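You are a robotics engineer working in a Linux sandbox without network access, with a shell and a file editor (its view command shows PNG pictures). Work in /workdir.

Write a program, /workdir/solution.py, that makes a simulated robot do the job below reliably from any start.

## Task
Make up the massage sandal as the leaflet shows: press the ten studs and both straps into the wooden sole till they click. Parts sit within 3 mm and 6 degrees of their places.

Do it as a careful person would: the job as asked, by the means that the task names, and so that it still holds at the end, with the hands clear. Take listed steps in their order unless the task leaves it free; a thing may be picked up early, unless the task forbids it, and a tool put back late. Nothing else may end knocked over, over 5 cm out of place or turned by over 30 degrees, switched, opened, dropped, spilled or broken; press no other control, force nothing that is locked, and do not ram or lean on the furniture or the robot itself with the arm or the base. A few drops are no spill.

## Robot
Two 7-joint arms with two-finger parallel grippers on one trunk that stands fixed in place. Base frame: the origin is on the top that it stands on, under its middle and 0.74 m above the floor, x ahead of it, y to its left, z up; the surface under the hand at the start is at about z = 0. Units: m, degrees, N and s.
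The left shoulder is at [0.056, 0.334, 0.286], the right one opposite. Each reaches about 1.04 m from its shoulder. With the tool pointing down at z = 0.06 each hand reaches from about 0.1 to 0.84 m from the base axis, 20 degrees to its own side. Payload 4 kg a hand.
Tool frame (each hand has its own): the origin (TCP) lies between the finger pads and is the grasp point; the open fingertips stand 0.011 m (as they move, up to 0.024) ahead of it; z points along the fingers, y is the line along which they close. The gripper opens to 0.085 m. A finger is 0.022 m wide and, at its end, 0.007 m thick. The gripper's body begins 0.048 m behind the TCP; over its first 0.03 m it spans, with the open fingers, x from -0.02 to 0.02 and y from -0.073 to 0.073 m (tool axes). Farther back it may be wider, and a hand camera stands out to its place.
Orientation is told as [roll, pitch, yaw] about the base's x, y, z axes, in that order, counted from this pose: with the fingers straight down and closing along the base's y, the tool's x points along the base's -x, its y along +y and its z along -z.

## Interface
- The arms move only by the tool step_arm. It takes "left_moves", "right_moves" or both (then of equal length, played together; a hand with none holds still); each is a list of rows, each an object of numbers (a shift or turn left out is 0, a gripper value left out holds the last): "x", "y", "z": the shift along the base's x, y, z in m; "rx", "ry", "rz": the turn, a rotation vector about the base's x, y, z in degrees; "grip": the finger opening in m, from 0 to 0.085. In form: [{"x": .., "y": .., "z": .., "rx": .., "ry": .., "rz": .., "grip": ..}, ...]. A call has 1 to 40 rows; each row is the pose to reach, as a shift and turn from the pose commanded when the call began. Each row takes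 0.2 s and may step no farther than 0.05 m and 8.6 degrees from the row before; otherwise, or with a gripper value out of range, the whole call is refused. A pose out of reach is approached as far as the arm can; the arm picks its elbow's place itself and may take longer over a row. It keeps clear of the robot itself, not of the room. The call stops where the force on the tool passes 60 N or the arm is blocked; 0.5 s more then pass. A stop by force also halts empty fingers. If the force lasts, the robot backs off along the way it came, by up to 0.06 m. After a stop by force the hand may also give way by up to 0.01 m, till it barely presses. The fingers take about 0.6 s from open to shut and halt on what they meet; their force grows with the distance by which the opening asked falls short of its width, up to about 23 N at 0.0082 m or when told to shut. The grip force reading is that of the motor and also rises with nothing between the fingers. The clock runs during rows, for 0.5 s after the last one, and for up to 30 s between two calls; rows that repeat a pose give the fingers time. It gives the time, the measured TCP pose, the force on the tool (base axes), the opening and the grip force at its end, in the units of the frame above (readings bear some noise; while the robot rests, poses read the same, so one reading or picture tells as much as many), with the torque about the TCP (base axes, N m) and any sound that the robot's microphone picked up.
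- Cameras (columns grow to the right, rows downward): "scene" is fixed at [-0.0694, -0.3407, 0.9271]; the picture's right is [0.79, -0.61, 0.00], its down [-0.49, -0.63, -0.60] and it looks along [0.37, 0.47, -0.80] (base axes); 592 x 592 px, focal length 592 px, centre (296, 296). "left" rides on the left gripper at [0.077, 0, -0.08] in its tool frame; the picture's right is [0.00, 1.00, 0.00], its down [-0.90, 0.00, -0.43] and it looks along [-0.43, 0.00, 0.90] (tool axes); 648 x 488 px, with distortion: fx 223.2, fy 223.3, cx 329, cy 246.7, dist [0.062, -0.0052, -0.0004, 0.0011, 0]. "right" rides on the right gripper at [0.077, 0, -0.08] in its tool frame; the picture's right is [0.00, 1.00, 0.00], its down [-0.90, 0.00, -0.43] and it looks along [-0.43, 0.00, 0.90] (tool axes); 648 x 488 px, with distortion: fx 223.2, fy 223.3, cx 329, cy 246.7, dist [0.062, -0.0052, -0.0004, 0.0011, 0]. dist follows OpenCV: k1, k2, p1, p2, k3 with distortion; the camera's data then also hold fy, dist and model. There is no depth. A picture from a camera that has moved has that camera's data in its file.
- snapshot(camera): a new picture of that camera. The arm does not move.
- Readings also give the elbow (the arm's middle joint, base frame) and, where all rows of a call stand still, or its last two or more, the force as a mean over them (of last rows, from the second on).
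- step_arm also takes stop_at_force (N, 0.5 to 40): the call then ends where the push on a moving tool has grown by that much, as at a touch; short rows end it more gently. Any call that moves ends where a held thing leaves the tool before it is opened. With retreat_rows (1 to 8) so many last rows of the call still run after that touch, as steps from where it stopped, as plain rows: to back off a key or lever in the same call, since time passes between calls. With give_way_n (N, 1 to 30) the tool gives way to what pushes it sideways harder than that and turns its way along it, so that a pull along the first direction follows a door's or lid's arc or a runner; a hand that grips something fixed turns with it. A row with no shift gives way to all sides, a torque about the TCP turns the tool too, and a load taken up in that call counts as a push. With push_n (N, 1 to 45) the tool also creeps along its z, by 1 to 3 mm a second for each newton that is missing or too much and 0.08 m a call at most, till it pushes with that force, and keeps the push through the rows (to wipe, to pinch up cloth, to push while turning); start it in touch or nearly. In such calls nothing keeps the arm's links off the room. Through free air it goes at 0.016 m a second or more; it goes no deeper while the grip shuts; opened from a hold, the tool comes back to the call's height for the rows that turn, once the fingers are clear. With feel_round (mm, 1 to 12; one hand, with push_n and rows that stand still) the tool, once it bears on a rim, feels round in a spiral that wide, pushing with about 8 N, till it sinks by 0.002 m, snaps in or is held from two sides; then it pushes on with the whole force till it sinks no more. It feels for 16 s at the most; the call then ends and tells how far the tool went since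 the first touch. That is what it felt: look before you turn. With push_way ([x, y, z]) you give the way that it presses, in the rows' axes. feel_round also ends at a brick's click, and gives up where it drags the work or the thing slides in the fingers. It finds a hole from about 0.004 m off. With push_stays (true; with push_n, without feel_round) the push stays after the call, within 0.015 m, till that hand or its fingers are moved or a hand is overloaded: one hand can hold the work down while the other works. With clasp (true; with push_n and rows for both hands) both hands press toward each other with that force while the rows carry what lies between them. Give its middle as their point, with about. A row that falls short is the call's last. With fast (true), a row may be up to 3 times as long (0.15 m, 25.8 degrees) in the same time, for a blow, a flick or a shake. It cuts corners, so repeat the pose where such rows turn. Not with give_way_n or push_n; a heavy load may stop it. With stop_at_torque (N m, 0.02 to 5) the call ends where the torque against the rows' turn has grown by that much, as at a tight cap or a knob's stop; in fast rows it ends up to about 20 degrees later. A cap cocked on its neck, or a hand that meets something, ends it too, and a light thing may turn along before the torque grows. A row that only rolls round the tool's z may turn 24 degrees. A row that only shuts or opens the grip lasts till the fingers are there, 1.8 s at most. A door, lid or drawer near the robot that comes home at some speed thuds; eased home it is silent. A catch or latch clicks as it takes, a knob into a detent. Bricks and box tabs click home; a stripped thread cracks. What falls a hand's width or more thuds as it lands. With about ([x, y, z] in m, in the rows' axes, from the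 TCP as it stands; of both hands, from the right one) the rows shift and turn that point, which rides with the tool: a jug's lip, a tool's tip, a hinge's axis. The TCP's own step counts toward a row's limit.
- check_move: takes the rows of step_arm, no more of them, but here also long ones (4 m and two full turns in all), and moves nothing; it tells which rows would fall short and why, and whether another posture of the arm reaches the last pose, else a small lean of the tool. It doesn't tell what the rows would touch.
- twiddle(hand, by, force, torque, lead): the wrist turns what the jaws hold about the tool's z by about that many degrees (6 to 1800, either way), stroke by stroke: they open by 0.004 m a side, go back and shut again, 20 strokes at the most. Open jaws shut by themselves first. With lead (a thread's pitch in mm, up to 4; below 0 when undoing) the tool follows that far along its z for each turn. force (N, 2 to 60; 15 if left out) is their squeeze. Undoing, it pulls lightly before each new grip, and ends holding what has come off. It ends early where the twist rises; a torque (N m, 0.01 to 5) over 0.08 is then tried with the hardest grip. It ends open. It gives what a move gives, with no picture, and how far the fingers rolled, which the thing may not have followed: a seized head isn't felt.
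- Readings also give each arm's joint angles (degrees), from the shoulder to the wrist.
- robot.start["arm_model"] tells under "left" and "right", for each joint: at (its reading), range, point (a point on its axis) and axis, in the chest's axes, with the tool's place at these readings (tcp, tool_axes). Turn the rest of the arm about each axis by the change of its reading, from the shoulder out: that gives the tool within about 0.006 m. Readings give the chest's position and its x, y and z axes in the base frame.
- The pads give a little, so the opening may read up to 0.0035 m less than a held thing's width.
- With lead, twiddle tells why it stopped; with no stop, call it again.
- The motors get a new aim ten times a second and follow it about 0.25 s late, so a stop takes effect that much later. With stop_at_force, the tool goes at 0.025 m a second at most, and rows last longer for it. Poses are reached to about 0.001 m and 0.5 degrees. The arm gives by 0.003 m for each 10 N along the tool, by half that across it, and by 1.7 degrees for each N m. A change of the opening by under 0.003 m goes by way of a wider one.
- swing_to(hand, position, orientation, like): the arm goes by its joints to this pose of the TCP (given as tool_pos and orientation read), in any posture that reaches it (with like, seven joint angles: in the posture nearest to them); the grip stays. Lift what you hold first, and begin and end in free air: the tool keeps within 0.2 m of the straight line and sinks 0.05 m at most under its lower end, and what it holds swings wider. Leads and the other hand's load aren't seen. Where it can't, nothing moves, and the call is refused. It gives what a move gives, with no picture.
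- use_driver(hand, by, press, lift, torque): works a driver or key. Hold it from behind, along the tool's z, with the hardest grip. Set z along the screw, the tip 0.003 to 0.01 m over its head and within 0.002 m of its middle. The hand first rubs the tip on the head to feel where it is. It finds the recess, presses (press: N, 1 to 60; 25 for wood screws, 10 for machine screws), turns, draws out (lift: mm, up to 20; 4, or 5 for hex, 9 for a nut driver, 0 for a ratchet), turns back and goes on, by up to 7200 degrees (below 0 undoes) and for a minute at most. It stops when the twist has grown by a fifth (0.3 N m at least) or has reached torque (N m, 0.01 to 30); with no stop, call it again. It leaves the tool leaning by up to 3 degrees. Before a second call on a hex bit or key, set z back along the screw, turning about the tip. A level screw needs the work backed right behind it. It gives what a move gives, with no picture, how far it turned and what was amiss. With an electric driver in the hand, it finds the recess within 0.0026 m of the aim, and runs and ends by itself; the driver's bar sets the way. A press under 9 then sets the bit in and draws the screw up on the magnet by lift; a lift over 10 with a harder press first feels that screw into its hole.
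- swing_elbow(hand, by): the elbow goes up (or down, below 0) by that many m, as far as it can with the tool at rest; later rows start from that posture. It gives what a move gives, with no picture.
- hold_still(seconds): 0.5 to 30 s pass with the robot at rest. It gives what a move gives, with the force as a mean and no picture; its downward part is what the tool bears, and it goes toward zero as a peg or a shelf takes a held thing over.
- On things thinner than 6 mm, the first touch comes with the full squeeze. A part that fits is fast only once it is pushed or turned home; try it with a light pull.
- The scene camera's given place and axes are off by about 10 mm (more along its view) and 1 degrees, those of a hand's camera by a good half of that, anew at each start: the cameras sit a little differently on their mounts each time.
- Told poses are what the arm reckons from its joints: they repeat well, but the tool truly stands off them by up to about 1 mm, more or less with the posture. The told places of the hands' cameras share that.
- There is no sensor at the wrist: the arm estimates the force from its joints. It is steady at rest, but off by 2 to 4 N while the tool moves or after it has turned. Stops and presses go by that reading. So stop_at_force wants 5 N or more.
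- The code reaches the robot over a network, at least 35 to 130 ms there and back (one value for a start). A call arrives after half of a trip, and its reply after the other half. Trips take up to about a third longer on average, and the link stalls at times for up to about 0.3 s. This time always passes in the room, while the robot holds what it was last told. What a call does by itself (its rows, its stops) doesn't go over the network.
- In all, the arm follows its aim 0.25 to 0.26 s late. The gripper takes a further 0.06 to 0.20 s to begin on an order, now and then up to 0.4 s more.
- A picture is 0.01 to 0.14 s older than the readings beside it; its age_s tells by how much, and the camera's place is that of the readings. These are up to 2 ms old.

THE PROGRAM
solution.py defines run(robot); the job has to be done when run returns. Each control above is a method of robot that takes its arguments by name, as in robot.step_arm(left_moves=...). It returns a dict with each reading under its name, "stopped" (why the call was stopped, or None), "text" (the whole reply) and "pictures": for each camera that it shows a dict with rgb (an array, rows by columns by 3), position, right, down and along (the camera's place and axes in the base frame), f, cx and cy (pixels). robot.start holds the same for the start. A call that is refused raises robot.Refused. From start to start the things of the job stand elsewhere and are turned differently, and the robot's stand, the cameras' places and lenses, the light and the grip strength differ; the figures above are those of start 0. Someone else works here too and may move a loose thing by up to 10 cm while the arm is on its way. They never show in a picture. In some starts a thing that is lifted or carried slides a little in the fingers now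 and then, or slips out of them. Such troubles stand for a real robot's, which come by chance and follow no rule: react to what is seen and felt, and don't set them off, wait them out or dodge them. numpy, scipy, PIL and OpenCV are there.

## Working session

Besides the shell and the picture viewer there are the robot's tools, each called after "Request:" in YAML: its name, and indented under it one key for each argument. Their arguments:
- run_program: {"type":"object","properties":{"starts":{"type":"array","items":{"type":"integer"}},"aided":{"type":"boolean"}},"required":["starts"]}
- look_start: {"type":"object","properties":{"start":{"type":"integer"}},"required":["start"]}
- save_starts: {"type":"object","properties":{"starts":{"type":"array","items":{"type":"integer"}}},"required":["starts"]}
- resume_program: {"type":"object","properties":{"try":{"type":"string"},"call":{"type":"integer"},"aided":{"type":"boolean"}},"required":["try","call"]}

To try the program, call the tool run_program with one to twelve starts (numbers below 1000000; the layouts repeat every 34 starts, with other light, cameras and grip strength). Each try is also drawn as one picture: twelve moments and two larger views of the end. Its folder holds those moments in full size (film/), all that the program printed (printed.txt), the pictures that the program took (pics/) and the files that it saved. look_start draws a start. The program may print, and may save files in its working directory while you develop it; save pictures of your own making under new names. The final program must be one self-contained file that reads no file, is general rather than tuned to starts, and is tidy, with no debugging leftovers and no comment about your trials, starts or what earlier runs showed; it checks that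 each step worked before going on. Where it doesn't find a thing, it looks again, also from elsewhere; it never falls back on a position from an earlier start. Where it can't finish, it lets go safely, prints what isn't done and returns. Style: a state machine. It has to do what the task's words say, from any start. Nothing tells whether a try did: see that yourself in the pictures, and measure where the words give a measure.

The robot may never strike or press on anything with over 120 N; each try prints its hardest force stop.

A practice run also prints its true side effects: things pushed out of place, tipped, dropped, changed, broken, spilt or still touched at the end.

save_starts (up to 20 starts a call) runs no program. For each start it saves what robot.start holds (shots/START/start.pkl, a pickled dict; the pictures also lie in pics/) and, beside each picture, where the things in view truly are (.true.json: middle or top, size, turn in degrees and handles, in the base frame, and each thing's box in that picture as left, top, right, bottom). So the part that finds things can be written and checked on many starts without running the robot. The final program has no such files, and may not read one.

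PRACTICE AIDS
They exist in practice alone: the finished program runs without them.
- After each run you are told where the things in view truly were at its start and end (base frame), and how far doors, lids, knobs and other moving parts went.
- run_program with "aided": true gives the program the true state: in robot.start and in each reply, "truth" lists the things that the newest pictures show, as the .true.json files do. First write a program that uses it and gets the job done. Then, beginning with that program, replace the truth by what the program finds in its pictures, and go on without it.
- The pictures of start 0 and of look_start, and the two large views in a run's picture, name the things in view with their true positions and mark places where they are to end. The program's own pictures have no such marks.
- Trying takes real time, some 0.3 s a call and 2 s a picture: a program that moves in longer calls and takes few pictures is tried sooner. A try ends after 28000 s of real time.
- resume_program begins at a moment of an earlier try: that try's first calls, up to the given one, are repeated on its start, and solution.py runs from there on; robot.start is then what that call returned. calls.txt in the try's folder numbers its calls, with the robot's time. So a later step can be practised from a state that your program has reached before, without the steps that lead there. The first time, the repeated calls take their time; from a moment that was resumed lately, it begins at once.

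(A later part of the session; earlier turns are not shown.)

```bash
cd /workdir && cat src/h_job.py
```

```text
# ------------------------------------------------------------------------------------ the job

MOST_SETBACKS, MOST_INSPECTIONS = 20, 45
TOUCH = 10
PEG_CLEARANCE = 5 * MM
GOOD_LIKENESS = 0.55


class State(Enum):
    GET_READY = auto()
    SURVEY = auto()
    CALIBRATE = auto()
    TAKE_STOCK = auto()
    CHOOSE = auto()
    INSPECT = auto()
    MAKE_PLAN = auto()
    APPROACH = auto()
    PICK = auto()
    CARRY = auto()
    INSERT = auto()
    SET_DOWN = auto()
    PRESS = auto()
    CONFIRM = auto()
    FINAL_CHECK = auto()
    RECOVER = auto()
    FINISH = auto()
    DONE = auto()


class Job:
    """The state machine. Each state is a method that returns the next state; a setback leads to RECOVER."""

    def __init__(self, robot):
        self.robot = robot
        self.arms = [Arm(robot, "left"), Arm(robot, "right")]
        self.arm, self.scene = self.arms[0], Scene(self.arms)
        self.uncalibrated = list(self.arms)
        self.views = []
        self.step = self.part = self.plan = None
        self.holding = self.in_the_way = self.unsure = False
        self.unclicked = set()
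        self.failures = []
        self.setbacks = self.surveys = self.inspections = 0

    def run(self, state=State.GET_READY):
        while state is not State.DONE:
            try:
                state = getattr(self, state.name.lower())()
            except (Setback, self.robot.Refused) as trouble:
                print(f"{state.name}: {trouble}")
                self.setbacks += 1
                state = State.RECOVER if self.setbacks < MOST_SETBACKS + 3 else State.DONE
        undone = [LEAFLET_STEPS[step][0] for step in self.steps_left()]
        print(f"Not done: these parts are not pressed in: {', '.join(undone)}." if undone else "The sandal is made up.")

    # ---- helpers

    def steps_left(self):
        return [step for step in range(len(LEAFLET_STEPS)) if step not in self.scene.fitted - self.unclicked]

    def planner(self):
        return Planner(self.scene, self.part, self.failures)

    def go(self, pose, grip=None):
        parts = self.scene.parts(but=self.part if self.holding else None)
        self.arm.travel(pose, self.scene.obstacles(parts, self.arm), grip)

    def park(self):
        if not self.arm.is_at(self.arm.parking, 10 * MM, 3):
            self.go(self.arm.parking)

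    def use(self, arm):
        """Makes this the working arm; the other one waits out of its way."""
        if arm is not self.arm:
            self.park()
            self.arm = arm

    def nearest_arm(self, point):
        return min(self.arms, key=lambda arm: length(point - arm.shoulder) - 0.15 * (arm is self.arm))

    def fail_at(self, pose, reason):
        self.failures.append((self.arm, pose))
        raise Setback(reason)

    def update_part(self, part):
        self.scene.loose[self.scene.loose.index(self.part)] = part
        self.part = part

    def has_hold(self):
        return max(self.plan.grasp.width - 4 * MM, 1.5 * MM) < self.arm.gap < self.plan.grasp.width + 3 * MM

    def check_hold(self):
        if not self.has_hold():
            self.fail_at(self.plan.pick, f"the {self.part.kind} part is not in the fingers as it should be")

    def let_go(self, gap):
        self.arm.set_grip(min(gap, WIDE_OPEN))
        self.holding, self.arm.load = False, np.zeros((0, 3))

    def come_down_to(self, pose):
        if not self.arm.move(pose, stop_at_force=TOUCH):
            self.fail_at(pose, "something is in the way above the sole")
        self.arm.settle(pose)
        self.arm.clicked = False

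    def leave_to(self, pose):
        if not self.arm.move(pose, 15 * MM):
            raise Setback(f"the hand did not come away freely: {self.arm.reading['stopped']}")

    def close_views(self, count):
        """Looks at the part from several sides."""
        views, obstacles = [], self.scene.obstacles(self.scene.parts(but=self.part), self.arm)
        for _ in range(count):
            pose = viewpoint(self.arm, self.part, obstacles, views)
            if pose is None:
                raise Setback(f"there is no place to see the {self.part.kind} part from")
            self.go(pose)
            views.append(self.arm.look())
        return views

    def patches(self, views):
        return self.scene.patches(views, self.part.kind, self.part.middle, self.scene.parts(but=self.part))

    def overviews(self):
        """Poses from which the working arm sees the whole sole."""
        middle, obstacles = self.scene.sole.p, self.scene.obstacles(self.scene.parts(), self.arm)
        for (yaw, pitch, z) in SOLE_STOPS:
            turn = turn_z(heading(middle - self.arm.shoulder) + self.arm.side * yaw) @ turn_y(pitch) @ FINGERS_DOWN
            for rise in (0, 0.04, 0.08, 0.14):
                pose = Pose(middle + UP * (z + rise), turn)
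                if np.isfinite(self.arm.strain(pose)) and obstacles.gaps(*self.arm.balls(pose, self.arm.gap)).min() > 0.02:
                    yield pose
                    break

    def locate_sole(self):
        """Finds the sole from where the hand is, or else from higher up. Steps whose holes are empty count as undone."""
        for pose in chain([None], self.overviews()):
            if pose:
                self.go(pose)
            sighting = sight_sole(self.arm.look(), self.scene.sole)
            if sighting:
                self.scene.sole = sighting.sole
                undone = self.scene.fitted & set(HOLE_STEPS[sighting.holes[~sighting.filled]])
                if undone:
                    self.scene.fitted -= undone
                    raise Setback("a hole that should be filled is empty")
                return sighting.view
        raise Setback("the sole is not where it was")

    def come_over_seat(self):
        """Brings the hand over the step's seat, following the sole if that has been moved."""
        place = self.plan.place
        for _ in range(3):
            place = place or self.planner().best_seating(self.arm, self.plan.grasp, self.step)[1]
            if place is None:
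                break
            self.go(above(place))
            on_sole = self.scene.sole.inverse() @ place
            view = self.locate_sole()
            self.plan = self.plan._replace(place=self.scene.sole @ on_sole)
            if length(self.plan.place.p - place.p) < 6 * MM and length(place.turn_to(self.plan.place)) < 4:
                if not self.arm.is_at(above(place), 5 * MM, 3):
                    self.go(above(place))
                return view
            place = None
        raise Setback("the hand cannot get over the part's place")

    def push_down(self, force, **options):
        """Presses straight down, then takes the push off. Tells where the tool has come to."""
        self.arm.follow([self.arm.aim] * 3, push_n=force, push_way=[0, 0, -1], **options)
        reached = self.arm.pose
        self.arm.follow([reached])
        return reached.p

    # ---- states

    def get_ready(self):
        for arm in self.arms:
            arm.move(Pose((*arm.aim.p[:2], HIGH + 0.03), arm.aim.R))
        for arm in self.arms:
            arm.swing_to(arm.parking)
            if not arm.is_at(arm.parking, 10 * MM, 3):
                raise Setback(f"the {arm.name} arm did not reach its parking place")
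        return State.SURVEY

    def survey(self):
        """Pictures of the whole bench; each later round is taken from somewhat other places."""
        aside = np.sin(2.0 * self.surveys)
        self.surveys += 1
        self.views, self.unsure = [], False
        for arm in sorted(self.arms, key=lambda arm: arm is not self.arm):
            self.use(arm)
            for x, y, yaw in SURVEY_STOPS[arm.name]:
                pose = pointing_down((x + 0.025 * aside, y - 0.025 * aside, HIGH), yaw + 20 * aside)
                if np.isfinite(arm.strain(pose)):
                    self.go(pose, WIDE_OPEN if arm.aim.p[2] > 0.2 else None)
                    self.views.append(arm.look())
        return State.CALIBRATE if self.uncalibrated else State.TAKE_STOCK

    def calibrate(self):
        self.scene.map_large_things(self.views)
        self.scene.tall.append(UNSEEN_PARTS)
        for arm in sorted(self.uncalibrated, key=lambda arm: arm is not self.arm):
            self.use(arm)
            for _ in range(3):
                sightings = []
                for pose in self.overviews():
                    self.go(pose)
                    sightings += filter(None, [sight_sole(arm.look())])
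                self.scene.sole = sightings[-1].sole if sightings else self.scene.sole
                if len(sightings) >= 3 and calibrate_camera(arm, sightings):
                    self.uncalibrated.remove(arm)
                    self.views.append(sightings[0].view)
                    break
            else:
                raise Setback(f"the {arm.name} camera could not be calibrated on the sole")
        return State.TAKE_STOCK

    def take_stock(self):
        scene = self.scene
        scene.map_large_things(self.views)
        scene.loose = []
        for part in scene.find_parts(self.views):
            step = scene.step_of(part)
            if step is None:
                scene.loose.append(part)
            elif step not in scene.fitted:
                scene.fitted.add(step)
                self.unclicked.add(step)
        return State.CHOOSE

    def choose(self):
        if not self.steps_left():
            return State.FINAL_CHECK
        self.step, self.in_the_way = self.steps_left()[0], False
        if self.step in self.scene.fitted:
            return State.PRESS
        kind = LEAFLET_STEPS[self.step][0]

        def bother(part):
            troubles = sum(length(pose.p - part.middle) < 50 * MM for _, pose in self.failures)
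            return troubles + length(part.middle - self.arm.shoulder)

        self.part = min((part for part in self.scene.loose if part.kind == kind), key=bother, default=None)
        if self.part is None:
            raise Setback(f"no loose {kind} part is in sight")
        return State.INSPECT

    def inspect(self):
        self.inspections += 1
        if self.inspections > MOST_INSPECTIONS:
            return State.FINISH
        self.use(self.nearest_arm(self.part.middle))
        plain = self.part.shape.is_stud and self.part.tilt < 1
        patches = self.patches(self.close_views(2 if plain else 3))
        part = fit_part(self.part.kind, self.part.middle, patches) if len(patches) > 1 else None
        if part is None or likeness(part, patches) < GOOD_LIKENESS:
            self.fail_at(Pose(self.part.middle), f"the {self.part.kind} part is not where it was seen")
        self.update_part(part)
        return State.MAKE_PLAN

    def make_plan(self):
        """Plans the part's move. Where there is none, the nearest other part is moved out of the way first."""
        self.plan = self.planner().plan(None if self.in_the_way else self.step, self.arm)
        if self.plan:
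            return State.APPROACH
        others = {other: Obstacles(other.solids).distance(self.part.outline).min()
                  for other in self.scene.loose if other is not self.part}
        if self.in_the_way or min(others.values(), default=np.inf) > 0.08:
            self.fail_at(Pose(self.part.middle), f"no grasp reaches the {self.part.kind} part")
        self.part, self.in_the_way = min(others, key=others.get), True
        return State.INSPECT

    def approach(self):
        """Comes up to the part and aims anew by a last picture."""
        self.use(self.plan.arm)
        self.go(behind(self.plan.pick), self.plan.grasp.opening)
        view = self.arm.look()
        patches = self.patches([view])
        if patches and self.scene.in_plain_sight(view, self.part.outline, self.scene.parts(but=self.part)).mean() > 0.5:
            seen = refine_part(self.part, patches, SHIFTING)
            shift = seen.middle - self.part.middle
            if likeness(seen, patches) < GOOD_LIKENESS or length(shift) > 5 * MM:
                self.fail_at(self.plan.pick, f"the {self.part.kind} part is no longer where it was")
            self.update_part(seen)
            self.plan = self.plan._replace(pick=self.plan.pick.shifted(shift))
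        return State.PICK

    def pick(self):
        arm, grasp = self.arm, self.plan.grasp
        if not arm.move(self.plan.pick, stop_at_force=TOUCH):
            self.fail_at(self.plan.pick, f"the fingers met something on their way to the {self.part.kind} part")
        arm.settle(self.plan.pick)
        arm.set_grip(0)
        self.check_hold()
        self.holding, arm.load = True, grasp.tool.local(np.vstack(self.part.shape.hulls))
        self.leave_to(above(arm.aim))
        self.check_hold()
        return State.CARRY if self.plan.inserts else State.SET_DOWN

    def carry(self):
        self.come_over_seat()
        self.check_hold()
        return State.INSERT

    def insert(self):
        arm, place = self.arm, self.plan.place
        self.come_down_to(place.shifted(UP * (PEG_LENGTH + PEG_CLEARANCE)))
        short = self.push_down(15, feel_round=4) - place.p
        if short[2] < 0.6 * PEG_LENGTH and not arm.clicked:
            self.push_down(25)
        elif not arm.clicked:
            self.fail_at(place, f"the {self.part.kind} part did not go into its place")
        self.let_go(arm.gap + RELEASE_SLACK)
        self.scene.loose.remove(self.part)
        self.scene.fitted.add(self.step)
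        self.unclicked.add(self.step)
        self.leave_to(behind(arm.aim))
        if arm.clicked:
            self.unclicked.remove(self.step)
        return State.CONFIRM

    def set_down(self):
        arm, place = self.arm, self.plan.place
        self.go(above(place))
        self.check_hold()
        if arm.move(place.shifted(UP * 3 * MM), stop_at_force=TOUCH):
            arm.touch_down(9 * MM)
        arm.follow([arm.pose])
        self.let_go(arm.gap + RELEASE_SLACK)
        self.update_part(Part(self.part.kind, arm.pose @ self.plan.grasp.tool.inverse()))
        self.leave_to(behind(arm.aim))
        return State.SURVEY if self.unsure else State.CHOOSE

    def press(self):
        """Presses a part that stands in its holes, but wasn't heard to click, with the shut fingers."""
        self.part, thumb = None, thumb_on(LEAFLET_STEPS[self.step][0])
        self.use(self.nearest_arm(self.scene.sole.p))
        self.scene.fitted.remove(self.step)
        self.plan = Plan(0, self.arm, thumb, None, None, True)
        self.arm.set_grip(0)
        self.come_over_seat()
        self.come_down_to(self.plan.place.shifted(UP * (PEG_LENGTH + PEG_CLEARANCE)))
        self.arm.move(self.plan.place, 2 * MM, stop_at_force=TOUCH)
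        short = self.push_down(22) - self.plan.place.p
        self.leave_to(behind(self.arm.aim))
        if not self.arm.clicked and abs(short[2]) > 2 * MM:
            self.fail_at(self.plan.place, "a part could not be pressed home")
        self.scene.fitted.add(self.step)
        self.unclicked.remove(self.step)
        return State.CONFIRM

    def confirm(self):
        self.locate_sole()
        return State.CHOOSE

    def final_check(self):
        for pose in islice(self.overviews(), 2):
            self.go(pose, WIDE_OPEN)
            self.locate_sole()
        return State.FINISH

    def recover(self):
        """Gets the hand free and empty, so that the bench can be looked over anew."""
        arm, self.unsure = self.arm, True
        arm.follow([arm.pose])
        if self.holding and self.has_hold() and self.setbacks < MOST_SETBACKS + 2:
            self.failures.append((arm, self.plan.pick))
            if arm.pose.apply(arm.load)[:, 2].min() < SOLE_TOP + PEG_LENGTH:
                self.leave_to(above(arm.aim))
            for rest in self.part.shape.rests:
                _, place = self.planner().best_stopover(arm, self.plan.grasp, rest)
                if place:
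                    break
            self.plan = self.plan._replace(place=place or self.plan.pick)
            return State.SET_DOWN
        self.let_go(arm.gap + RELEASE_SLACK * (arm.read("grip_force") > 5))
        if arm.pose.p[2] < 0.1:
            self.leave_to(behind(arm.aim))
        elif arm.pose.p[2] > HIGH - 0.02:
            arm.swing_to(arm.parking)
        self.park()
        return State.SURVEY if self.setbacks < MOST_SETBACKS else State.FINISH

    def finish(self):
        self.park()
        return State.DONE


def run(robot):
    Job(robot).run()
```

```bash
cd /workdir && cat src/e_view.py src/f_find.py
```

```text
# ------------------------------------------------------------------------------------ pictures

MAT_COLOUR = np.array([80, 105, 85], np.float32)
STUD_KINDS = [kind for kind, shape in SHAPES.items() if shape.is_stud]


def colour_shares(rgb):
    """For each colour of the job, how far each pixel has it (0 to 1). The green mat sets the white balance."""
    image = cv2.GaussianBlur(rgb.astype(np.float32), (0, 0), 0.7)
    sample = cv2.blur(image, (5, 5))[::3, ::3].reshape(-1, 3)
    green = (sample[:, 1] > 1.08 * sample[:, 0]) & (sample[:, 1] > 1.02 * sample[:, 2]) & (sample[:, 1] > 50)
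    if green.any():
        image *= MAT_COLOUR / np.median(sample[green], axis=0)
    logs = np.log((image + 8) / (MAT_COLOUR[1] + 8))
    red, blue, light = logs[..., 0] - logs[..., 1], logs[..., 2] - logs[..., 1], logs.max(2)
    purple, cool = blue + red, blue - red
    wood = ramp(red, -0.08, 0.02) * ramp(cool, -0.22, -0.34) * ramp(purple, -0.1, -0.17) * ramp(light, -0.7, -0.4)
    return {
        "red": ramp(red, 0.3, 0.55) * ramp(purple, 0.05, 0.25),
        "blue": ramp(cool, 0.25, 0.55),
        "yellow": ramp(blue, -0.55, -0.8) * ramp(purple, -0.4, -0.55) * ramp(red, 0.34, 0.26),
        "black": (ramp(red, -0.19, -0.11) * ramp(red, 0.15, 0.08) * ramp(cool, -0.45, -0.3)
                  * ramp(purple - 0.14 * light, -0.25, -0.17) * ramp(light, 0.15, -0.05)),
        "brown": (ramp(red, -0.02, 0.12) * ramp(red, 0.65, 0.45)
                  * ramp(purple - 0.06 * light, -0.21, -0.12) * ramp(light, 0.45, 0.25)),
        "mat": ramp(red, -0.11, -0.19) * ramp(cool, 0.4, 0.25),
        "wood": wood,
        "lit wood": wood * ramp(light, 0, 0.25),
        "white": ramp(np.abs(red), 0.17, 0.12) * ramp(np.abs(blue), 0.26, 0.19) * ramp(light, 0.1, 0.3),
    }


class View:
    """A picture from a hand's camera."""

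    def __init__(self, picture, arm):
        axes = Rotation.from_matrix(np.transpose([picture["right"], picture["down"], picture["along"]])).as_matrix()
        self.arm, self.told_camera, self.rgb = arm, Pose(picture["position"], axes), np.asarray(picture["rgb"])
        self.focal = np.array([picture["f"], picture.get("fy", picture["f"])])
        self.centre = np.array([picture["cx"], picture["cy"]])
        self.distortion = np.array(picture.get("dist", np.zeros(5)), float)
        self.fingers = placed(hand_shape(round(arm.gap / MM))[0], arm.pose)
        self.colours = colour_shares(self.rgb)
        self.mask = self.masked_for = None

    @property
    def camera(self):
        return self.told_camera @ self.arm.camera_mount

    def distort(self, slopes):
        k1, k2, p1, p2, k3 = self.distortion
        x, y = slopes.T
        square = np.minimum(x * x + y * y, 5)
        scale = 1 + square * (k1 + square * (k2 + square * k3)) + 2 * (p1 * y + p2 * x)
        return np.stack([x * scale + p2 * square, y * scale + p1 * square], -1)

    def project(self, points):
        local = self.camera.local(np.reshape(points, (-1, 3)))
        return self.distort(np.clip(local[:, :2] / np.maximum(local[:, 2:], MM), -9, 9)) * self.focal + self.centre

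    def rays(self, pixels):
        seen = slopes = (np.reshape(pixels, (-1, 2)) - self.centre) / self.focal
        for _ in range(8):
            slopes = slopes + seen - self.distort(slopes)
        rays = np.c_[slopes, np.ones(len(slopes))] @ self.camera.R.T
        return rays / length(rays)[:, None]

    def on_level(self, pixels, z):
        """The points at height z that these pixels show."""
        eye, rays = self.camera.p, self.rays(pixels)
        return eye + rays * ((z - eye[2]) / np.minimum(rays[:, 2], -1e-3))[:, None]

    def unmasked(self):
        """A coarse copy of the picture that is true where no finger is in the way, and false along its rim."""
        if self.masked_for is not self.arm.camera_mount:
            self.masked_for, eye = self.arm.camera_mount, self.camera.p
            rows, columns = (np.arange(0, size, 4) + 1.5 for size in self.rgb.shape[:2])
            far = eye + self.rays(grid(rows, columns)[:, ::-1])
            blocked = np.any([solid.grown(2 * MM).blocks(eye, far) for solid in self.fingers], axis=0)
            self.mask = np.pad(~blocked.reshape(len(rows), -1)[1:-1, 1:-1], 1)
        return self.mask

    def cells(self, points):
        """The rows and the columns at which the points lie, or the nearest ones on the picture's rim."""
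        return np.clip(np.rint(self.project(points))[:, ::-1], 0, np.subtract(self.rgb.shape[:2], 1)).astype(int).T

    def shows(self, points, obstacles=None):
        """Which points lie in the picture, hidden neither by the fingers nor by the obstacles."""
        points = np.reshape(points, (-1, 3))
        shown = self.unmasked()[tuple(self.cells(points) // 4)]
        if obstacles and shown.any():
            shown[shown] = ~obstacles.hide(self.camera.p, points[shown])
        return shown

    def hole_pixels(self):
        """The middles of small dark spots with wood all round them."""
        red = cv2.GaussianBlur(self.rgb[..., 0].astype(np.float32), (0, 0), 0.7)
        depth = 1 - red / np.maximum(cv2.morphologyEx(red, cv2.MORPH_CLOSE, np.ones((25, 25))), 1)
        found = []
        for window, blob in blobs(depth > 0.33, 3, 500):
            core = ndimage.binary_dilation(blob)
            rim = ndimage.binary_dilation(core, iterations=2) & ~core
            if self.colours["wood"][window][rim].mean() > 0.7 and self.colours["blue"][window][blob].mean() < 0.1:
                found.append(blob_middle(window, core * ramp(depth[window], 0.2, 0.5)))
        return found

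    def stud_pixels(self, kind):
        """The middles of the patches in a stud's colour that are about as large as its head would be on the sole."""
        found = []
        for window, blob in blobs(self.colours[kind] > 0.5, 8, 5000):
            blob = ndimage.binary_fill_holes(blob)
            pixel = blob_middle(window, blob)
            head = Pose(self.on_level(pixel, SOLE_TOP)[0] - UP * PEG_LENGTH).apply(SHAPES[kind].hulls[0])
            if 0.5 < blob.sum() / (cv2.contourArea(cv2.convexHull(self.project(head).astype(np.float32))) + 1) < 1.5:
                found.append(pixel)
        return found


def blobs(mask, least, most):
    """The connected patches of a mask, each as a window with a border and the patch within it."""
    count, labels, stats, _ = cv2.connectedComponentsWithStats(mask.astype(np.uint8))
    for label in range(1, count):
        left, top, width, height, area = stats[label]
        if least <= area <= most:
            window = np.s_[max(top - 4, 0):top + height + 4, max(left - 4, 0):left + width + 4]
            yield window, labels[window] == label


def blob_middle(window, weights):
    return np.array(ndimage.center_of_mass(weights))[::-1] + [window[1].start, window[0].start]


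# ------------------------------------------------------------------------------------ finding the sole

Sighting = namedtuple("Sighting", "view sole holes pixels points filled")


def sight_sole(view, expected=None):
    """Finds the sole by its pattern of holes, for which studs in their places stand in. None if it isn't seen."""
    marks = [("hole", pixel, SOLE_TOP) for pixel in view.hole_pixels()]
    for kind in STUD_KINDS:
        marks += [(kind, pixel, SOLE_TOP + 0.45 * (SHAPES[kind].height - PEG_LENGTH)) for pixel in view.stud_pixels(kind)]
    if len(marks) < 5:
        return None
    kinds, pixels, heights = map(np.array, zip(*marks))
    places = view.on_level(pixels, heights)[:, :2]
    fits = (kinds[:, None] == "hole") | (kinds[:, None] == HOLE_KINDS)

    # With points as complex numbers, each pair of marks taken for a pair of holes gives a turn and a shift.
    seen, pattern = places @ [1, 1j], HOLES @ [1, 1j]
    seen_spans, spans = seen[:, None] - seen, pattern[:, None] - pattern
    alike = np.abs(np.abs(np.triu(seen_spans))[:, :, None, None] - np.abs(spans)) < 0.1 * np.abs(spans)
    a, b, i, j = np.nonzero(alike & (np.abs(spans) > 0.06) & fits[:, None, :, None] & fits[None, :, None, :])
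    if not len(a):
        return None
    turns = seen_spans[a, b] / spans[i, j]
    guesses = turns[:, None] * (pattern - pattern[i, None]) + seen[a, None]
    misses, nearest = cKDTree(places).query(np.stack([guesses.real, guesses.imag], -1))
    votes = fits[nearest, np.arange(len(HOLES))] * ramp(misses, 4 * MM, 1.5 * MM)
    scores = (votes * np.where(kinds == "hole", 1, 1.4)[nearest]).sum(1)
    if expected:
        known = expected.apply(at_height(HOLES, 0))[:, :2] @ [1, 1j]
        scores += 3 * (np.abs(guesses - known).max(1) < 8 * MM)
    best = scores.argmax()
    if scores[best] < 7.5:
        return None

    holes = np.flatnonzero(votes[best] > 0)
    used = nearest[best, holes]
    filled = kinds[used] != "hole"
    weights = np.where(filled, 0.5, 1) * (0.15 / length(np.c_[places[used], heights[used]] - view.camera.p))
    points = np.c_[HOLES[holes], heights[used]]
    origin = seen[a[best]] - turns[best] * pattern[i[best]]
    fit = least_squares(lambda x: ((flat_pose(*x).apply(points)[:, :2] - places[used]) * weights[:, None]).ravel() / MM,
                        [origin.real, origin.imag, np.angle(turns[best], deg=True)],
                        x_scale=[MM, MM, 1], loss="soft_l1", f_scale=0.2)
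    return Sighting(view, flat_pose(*fit.x), holes, pixels[used], points, filled)


def calibrate_camera(arm, sightings):
    """Fits how the camera sits on the hand to sightings of the sole, and tells whether they all agree with that."""
    def misses(x):
        arm.camera_mount = Pose(x[:3] * MM, Rotation.from_rotvec(x[3:6], degrees=True).as_matrix())
        sole = sightings[-1].sole @ flat_pose(x[6] * MM, x[7] * MM, x[8])
        return [seen.view.project(sole.apply(seen.points)) - seen.pixels for seen in sightings]

    fit = least_squares(lambda x: np.r_[np.vstack(misses(x)).ravel(), x[:3] / 20, x[3:6] / 2],
                        np.zeros(9), loss="soft_l1", f_scale=0.5)
    agreed = all(np.median(length(miss)) < 0.9 for miss in misses(fit.x))
    if not agreed:
        arm.camera_mount = Pose()
    return agreed


# ------------------------------------------------------------------------------------ finding the large things

CELL = 4 * MM
BENCH_XS, BENCH_YS = np.arange(0, 0.72, CELL), np.arange(-0.56, 0.84, CELL)
BENCH, BENCH_SHAPE = grid(BENCH_XS, BENCH_YS), (len(BENCH_XS), len(BENCH_YS))
PLATE_HEIGHT, SHOE_HEIGHT = 15 * MM, 165 * MM


def tally(views, colours, points, counts=View.shows):
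    """For each point: in how many of the views it has each of the colours, and in how many it is seen at all."""
    sums, count = np.zeros((len(colours), len(points))), np.zeros(len(points))
    for view in views:
        (rows, columns), shown = view.cells(points), counts(view, points)
        sums += [view.colours[colour][rows, columns] * shown for colour in colours]
        count += shown
    return sums, count


def bench_map(views, colour, z, obstacles):
    """The tally for one colour over the whole bench at one height."""
    sums, count = tally(views, [colour], at_height(BENCH, z), lambda view, points: view.shows(points, obstacles))
    return sums.reshape(BENCH_SHAPE), count.reshape(BENCH_SHAPE)


def look_up(chart, points):
    """A bench map's values under the points."""
    return ndimage.map_coordinates(chart, ((points[:, :2] - BENCH[0]) / CELL).T, order=1, output=float)


def bench_rectangles(mask):
    """Rectangles round the broad patches of a bench map, each as middle, size and yaw."""
    disc = cv2.getStructuringElement(cv2.MORPH_ELLIPSE, (13, 13))
    labels, count = ndimage.label(cv2.morphologyEx(mask.astype(np.uint8), cv2.MORPH_OPEN, disc))
    return [cv2.minAreaRect(BENCH[labels.ravel() == label + 1].astype(np.float32)) for label in range(count)]


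def fit_outline(chart, corners, guess):
    """Slides and turns an outline (counter-clockwise corners) till a bench map's patch ends at it.

    Gives the contrast across the outline and its pose."""
    probes = list(product(zip(corners, corners[1:]), np.linspace(0.08, 0.92, 12), (-1.5, -0.5, 0.5, 1.5)))
    edges = np.array([a + along * (b - a) for (a, b), along, _ in probes])
    inward = np.array([inset * (b - a)[::-1] * [-1, 1] / length(b - a) for (a, b), _, inset in probes])
    signs, pose = np.sign([inset for _, _, inset in probes]), guess
    for step in np.geomspace(20, 0.6, 16) * MM:
        points = at_height(edges + inward * max(step, 3 * MM), 0)
        steps = grid(*[[0, -1, 1]] * 3) * [step, step, np.degrees(step / length(corners).max())]
        tries = [pose @ flat_pose(*change) for change in steps]
        contrasts = [2 * (look_up(chart, trial.apply(points)) * signs).mean() for trial in tries]
        pose = tries[np.argmax(contrasts)]
    return max(contrasts), pose


def find_boards(views, obstacles):
    wood, count = bench_map(views, "lit wood", BOARD_TOP, obstacles)
    share, boards = wood / (count + 0.1), []
    corners = np.array([(-1, -1), (1, -1), (1, 1), (-1, 1), (-1, -1)]) * BOARD.half[:2]
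    for middle, size, yaw in bench_rectangles(ndimage.binary_closing(share > 0.55, iterations=2)):
        contrast, pose = max((fit_outline(share, corners, flat_pose(*middle, yaw + turn)) for turn in (0, 90)),
                             key=lambda fit: fit[0])
        if contrast > 0.5 and min(size) > 1.2 * BOARD.half[1]:
            boards.append(BOARD.placed(pose))
    return boards


def map_mat(views, obstacles):
    """Two bench maps: the cells within the mat's outline, and those of them that no view shows bare."""
    green, count = bench_map(views, "mat", 0, obstacles)
    bare = ndimage.binary_opening(green > 0.7, iterations=5).astype(np.uint8)
    if not bare.any():
        raise Setback("the mat is not in sight")
    mat = ndimage.binary_erosion(cv2.fillConvexPoly(bare, cv2.convexHull(cv2.findNonZero(bare)), 1), iterations=2)
    return mat, mat & (count > 1) & (green < 0.5)


def find_leaflet(views, covered):
    """The leaflet's solids, if a white face of its width rises from the near edge of a covered patch."""
    half_width, half_depth, _ = LEAFLET_FACE.corners.max(0)
    corners = np.array([(-1, 0), (-1, -1), (1, -1), (1, 0)]) * [half_width, half_depth]
    face = LEAFLET_FACE.pose.apply(grid(np.linspace(-0.9, 0.9, 12), np.linspace(-0.95, 0, 8), [1]) * LEAFLET_FACE.half)
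    for (middle, size, yaw), quarter in product(bench_rectangles(covered), range(4)):
        across, deep = np.roll(size, quarter)
        guess = flat_pose(*middle, yaw + 90 * quarter) @ Pose((0, half_depth - deep / 2, 0))
        if across > 1.5 * half_width and guess.R[:, 1] @ guess.p > 0:
            contrast, pose = fit_outline(covered.astype(float), corners, guess)
            white, count = tally(views, ["white"], pose.apply(face))
            if contrast > 0.4 and white.sum() > 0.3 * count.sum():
                return placed(LEAFLET_SOLIDS, pose)
    return []


def find_clutter(covered):
    """Whatever else covers much of the mat is given the room of a shoe on its stand: a plate with a tall body on it."""
    solids = []
    for middle, size, yaw in bench_rectangles(covered):
        body = np.array(size) - 24 * MM * (np.array(size) == min(size))
        solids += [Solid(flat_pose(*middle, yaw, PLATE_HEIGHT / 2), (*np.add(size, 10 * MM), PLATE_HEIGHT)),
                   Solid(flat_pose(*middle, yaw, SHOE_HEIGHT / 2), (*body, SHOE_HEIGHT), min(body.min() / 2, 50 * MM))]
    return solids


# ------------------------------------------------------------------------------------ finding the parts

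SHIFTING, SLIDING, LEVEL, FREE = [0, 1], [0, 1, 5], [0, 1, 2, 5], [0, 1, 2, 3, 4, 5]  # shifts along and turns about x, y, z
FLOORS = np.array([0, BOARD_TOP - PEG_LENGTH, BOARD_TOP, SOLE_TOP])


class Patch:
    """What a view shows of one colour round a point, redrawn square to the line of sight."""
    SIZE, FINE = 64, 4

    def __init__(self, view, kind, point, scene, others):
        eye = view.camera.p
        self.frame, self.range = Pose(eye, facing(point - eye)), length(point - eye)
        self.cell = (0.9 if SHAPES[kind].is_stud else 2.4) * MM
        steps = (np.arange(self.SIZE) - (self.SIZE - 1) / 2) * self.cell
        points = self.frame.apply(at_height(grid(steps, steps)[:, ::-1], self.range))
        self.usable = scene.in_plain_sight(view, points, others).reshape(self.SIZE, -1).astype(np.float32)
        seen = ndimage.map_coordinates(view.colours[kind], view.project(points).T[::-1], order=1)
        self.seen = seen.reshape(self.SIZE, -1) * self.usable

    def draw(self, part):
        """The part's silhouette, as far as it would be seen."""
        canvas, pose = np.zeros((self.SIZE * self.FINE,) * 2, np.float32), self.frame.inverse() @ part.pose
        for hull in part.shape.hulls:
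            points = pose.apply(hull)
            pixels = (points[:, :2] / points[:, 2:] * self.range / self.cell + self.SIZE / 2) * self.FINE - 0.5
            cv2.fillConvexPoly(canvas, cv2.convexHull(np.rint(pixels * 16).astype(np.int32)), 1.0, shift=4)
        return cv2.resize(cv2.erode(canvas, None), (self.SIZE,) * 2, interpolation=cv2.INTER_AREA) * self.usable

    def misses(self, part, blur=1.0):
        return cv2.GaussianBlur(self.draw(part) - self.seen, (0, 0), blur).ravel()

    def offset(self, part):
        """The shift across the line of sight that lays the part best on what is seen."""
        reach = self.SIZE // 5
        overlap = cv2.matchTemplate(np.pad(self.seen - 0.5 * self.usable, reach), self.draw(part), cv2.TM_CCORR)
        return (np.array(cv2.minMaxLoc(overlap)[3]) - reach) * self.cell

    def overlap(self, part):
        """The area that the part shares with what is seen, and the area of both together close round it."""
        drawn = self.draw(part)
        near = self.seen * cv2.dilate(drawn, np.ones((9, 9)))
        return np.array([np.minimum(drawn, near).sum(), np.maximum(drawn, near).sum()])


def likeness(part, patches):
    shared, together = sum(patch.overlap(part) for patch in patches)
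    return shared / (together + 10)


def mismatch(part, patches):
    return sum(np.square(patch.misses(part)).sum() for patch in patches)


def refine_part(part, patches, freedoms, blurs=(3, 2, 2, 1, 1, 1)):
    """Moves the part in the given freedoms till its silhouettes fit."""
    units = np.diag([patches[0].cell / 2] * 3 + [4 if part.shape.is_stud else 2] * 3)[freedoms]

    def moved(change):
        return Part(part.kind, part.pose.turned(change[3:], part.middle).shifted(change[:3]))

    def misses(change):
        trial = moved(change)
        return np.concatenate([patch.misses(trial, blur) for patch in patches])

    for blur in blurs:
        slopes = np.array([misses(unit) - misses(-unit) for unit in units], float) / 2
        normal = slopes @ slopes.T
        damping = (0.002 * normal.trace() + 1e-6) * np.eye(len(units))
        part = moved(np.clip(np.linalg.solve(normal + damping, -slopes @ misses(np.zeros(6))), -5, 5) @ units)
    return part


def fit_part(kind, point, patches):
    """The part near the point, in whichever way of resting fits the patches best."""
    def doubt(part):
        return mismatch(part, patches) * (1 + ramp(-part.floor, 2 * MM, 6 * MM))

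    shape, across = SHAPES[kind], np.vstack([patch.frame.R.T[:2] for patch in patches])
    finalists = []
    for rest in shape.rests:
        guesses = []
        for yaw in [0] if shape.is_stud and abs(rest[2, 2]) > 0.9 else range(0, 360, 20):
            turn = turn_z(yaw) @ rest
            part = Part(kind, Pose(point - turn[:, 2] * shape.height / 2, turn))
            shift = np.linalg.lstsq(across, np.concatenate([patch.offset(part) for patch in patches]), rcond=0.1)[0]
            guesses.append(Part(kind, part.pose.shifted(shift)))
        finalists += [refine_part(part, patches, LEVEL) for part in sorted(guesses, key=doubt)[:2]]
    resting = min(finalists, key=lambda part: doubt(part) * (1 if part.tilt < 1 else 1.15))
    leaning = refine_part(resting, patches, FREE)
    if doubt(leaning) < 0.6 * doubt(resting):
        return Part(kind, Pose(leaning.pose.p, facing(leaning.pose.R[:, 2]))) if shape.is_stud else leaning
    rise = min(FLOORS - resting.floor, key=abs)
    if rise > -2.5 * MM and (rise < 2.5 * MM or resting.floor < 0):
        return refine_part(Part(kind, resting.pose.shifted(UP * rise)), patches, SLIDING, (1, 1))
    return resting


class Scene:
    """What is known to stand and lie on the bench."""

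    def __init__(self, arms):
        self.arms, self.sole, self.loose, self.fitted = arms, None, [], set()
        self.fixed = MAST_SOLIDS + [s for arm in arms for s in placed(SHOULDER_SOLIDS, Pose(arm.shoulder * [1, 1, 0]))]
        self.tall, self.boards = self.fixed + [UNSEEN_THINGS], []

    def map_large_things(self, views):
        latest = next(filter(None, (sight_sole(view, self.sole) for view in reversed(views))), None)
        if latest is None:
            raise Setback("the sole is not in sight")
        self.sole, self.tall, self.boards = latest.sole, list(self.fixed), []
        self.boards = find_boards(views, self.obstacles())
        self.tall += find_leaflet(views, map_mat(views, self.obstacles())[1])
        self.mat, covered = map_mat(views, self.obstacles())
        self.tall += find_clutter(covered)

    def obstacles(self, parts=(), arm=None):
        """The large things and the given parts; for an arm, the other arm as well."""
        solids = self.tall + self.boards + [s for part in parts for s in part.solids]
        solids += placed(SOLE_SOLIDS, self.sole) if self.sole else []
        return Obstacles(solids + [s for other in self.arms if arm and other is not arm for s in other.solids()])

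    def seated(self, step):
        return Part(LEAFLET_STEPS[step][0], seat_of(step, self.sole))

    def step_of(self, part):
        """The step in whose holes the part stands, or None."""
        for step in range(len(LEAFLET_STEPS)):
            seat = self.seated(step)
            if seat.kind == part.kind and length((seat.middle - part.middle) * [1, 1, 0.6]) < 6 * MM:
                return step
        return None

    def parts(self, but=None):
        return [part for part in self.loose if part is not but] + [self.seated(step) for step in self.fitted]

    def has_changed(self, view):
        """Whether the view shows something close by on the mat where that should be bare."""
        floor = at_height(BENCH, 0)
        cells = np.flatnonzero(ndimage.binary_erosion(self.mat, iterations=5).ravel() & (length(floor - view.camera.p) < 0.3))
        known = Obstacles([solid.grown(8 * MM) for solid in self.obstacles(self.parts()).solids])
        green, count = tally([view], ["mat"], floor[cells], lambda view, points: view.shows(points, known))
        strange = np.zeros(BENCH_SHAPE, bool)
        strange.flat[cells] = (count > 0) & (green[0] < 0.2)
        return ndimage.binary_erosion(strange, np.ones((3, 3))).any()

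    def in_plain_sight(self, view, points, parts=()):
        """Which points the view shows against the mat or wood, where nothing else has a part's colour."""
        eye = view.camera.p
        behind = eye + (points - eye) * (eye[2] / np.maximum(eye[2] - points[:, 2], MM))[:, None]
        return (view.shows(points, self.obstacles(parts)) & (look_up(self.mat, behind) > 0.5)
                & ~Obstacles([solid.grown(4 * MM) for solid in self.tall]).hide(eye, behind))

    def patches(self, views, kind, point, parts=()):
        patches = [Patch(view, kind, point, self, parts) for view in views]
        return [patch for patch in patches if patch.usable.mean() > 0.2]

    def likely_spots(self, views):
        """For each kind, the points above the mat at which most views show its colour, best first."""
        levels = np.arange(8, 82, 8) * MM
        votes = np.zeros((len(SHAPES), len(levels), len(BENCH)))
        for level, z in enumerate(levels):
            points = at_height(BENCH, z)
            cells = np.flatnonzero(tally(views, list(SHAPES), points)[0].max(0) > 1)
            if len(cells):
                sums, count = tally(views, list(SHAPES), points[cells], self.in_plain_sight)
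                votes[:, level, cells] = ramp(sums / (count + 1), 0.35, 0.75) * (sums > 1)
        spots = {}
        for (kind, shape), kind_votes in zip(SHAPES.items(), votes):
            heap = ndimage.gaussian_filter(kind_votes.sum(0).reshape(BENCH_SHAPE), 1.2 if shape.is_stud else 8)
            peaks = np.flatnonzero((heap == ndimage.maximum_filter(heap, 5)) & (heap > 0.04))
            spots[kind] = []
            for peak in peaks[np.argsort(-heap.flat[peaks])][:PART_COUNTS[kind] + 2]:
                weights = kind_votes * (length(BENCH - BENCH[peak]) < (14 if shape.is_stud else 65) * MM)
                spots[kind].append(np.r_[weights.sum(0) @ BENCH, weights.sum(1) @ levels] / (weights.sum() + 1e-9))
        return spots

    def parts_at(self, kind, spots, views):
        """The parts of one kind that the views bear out at these spots."""
        found = []
        for spot in spots:
            near = sorted((view for view in views if view.shows(spot, Obstacles(self.tall))[0]),
                          key=lambda view: length(view.camera.p - spot))
            patches = self.patches(near[:4], kind, spot)
            if len(patches) > 1:
                part = fit_part(kind, spot, patches)
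                found.append((likeness(part, patches), part))
        parts = []
        for score, part in sorted(found, key=lambda pair: -pair[0]):
            if score > 0.4 and all(length(part.middle - other.middle) > 12 * MM for other in parts):
                parts.append(part)
        return parts[:PART_COUNTS[kind]]

    def find_parts(self, views):
        return [part for kind, spots in self.likely_spots(views).items() for part in self.parts_at(kind, spots, views)]
```

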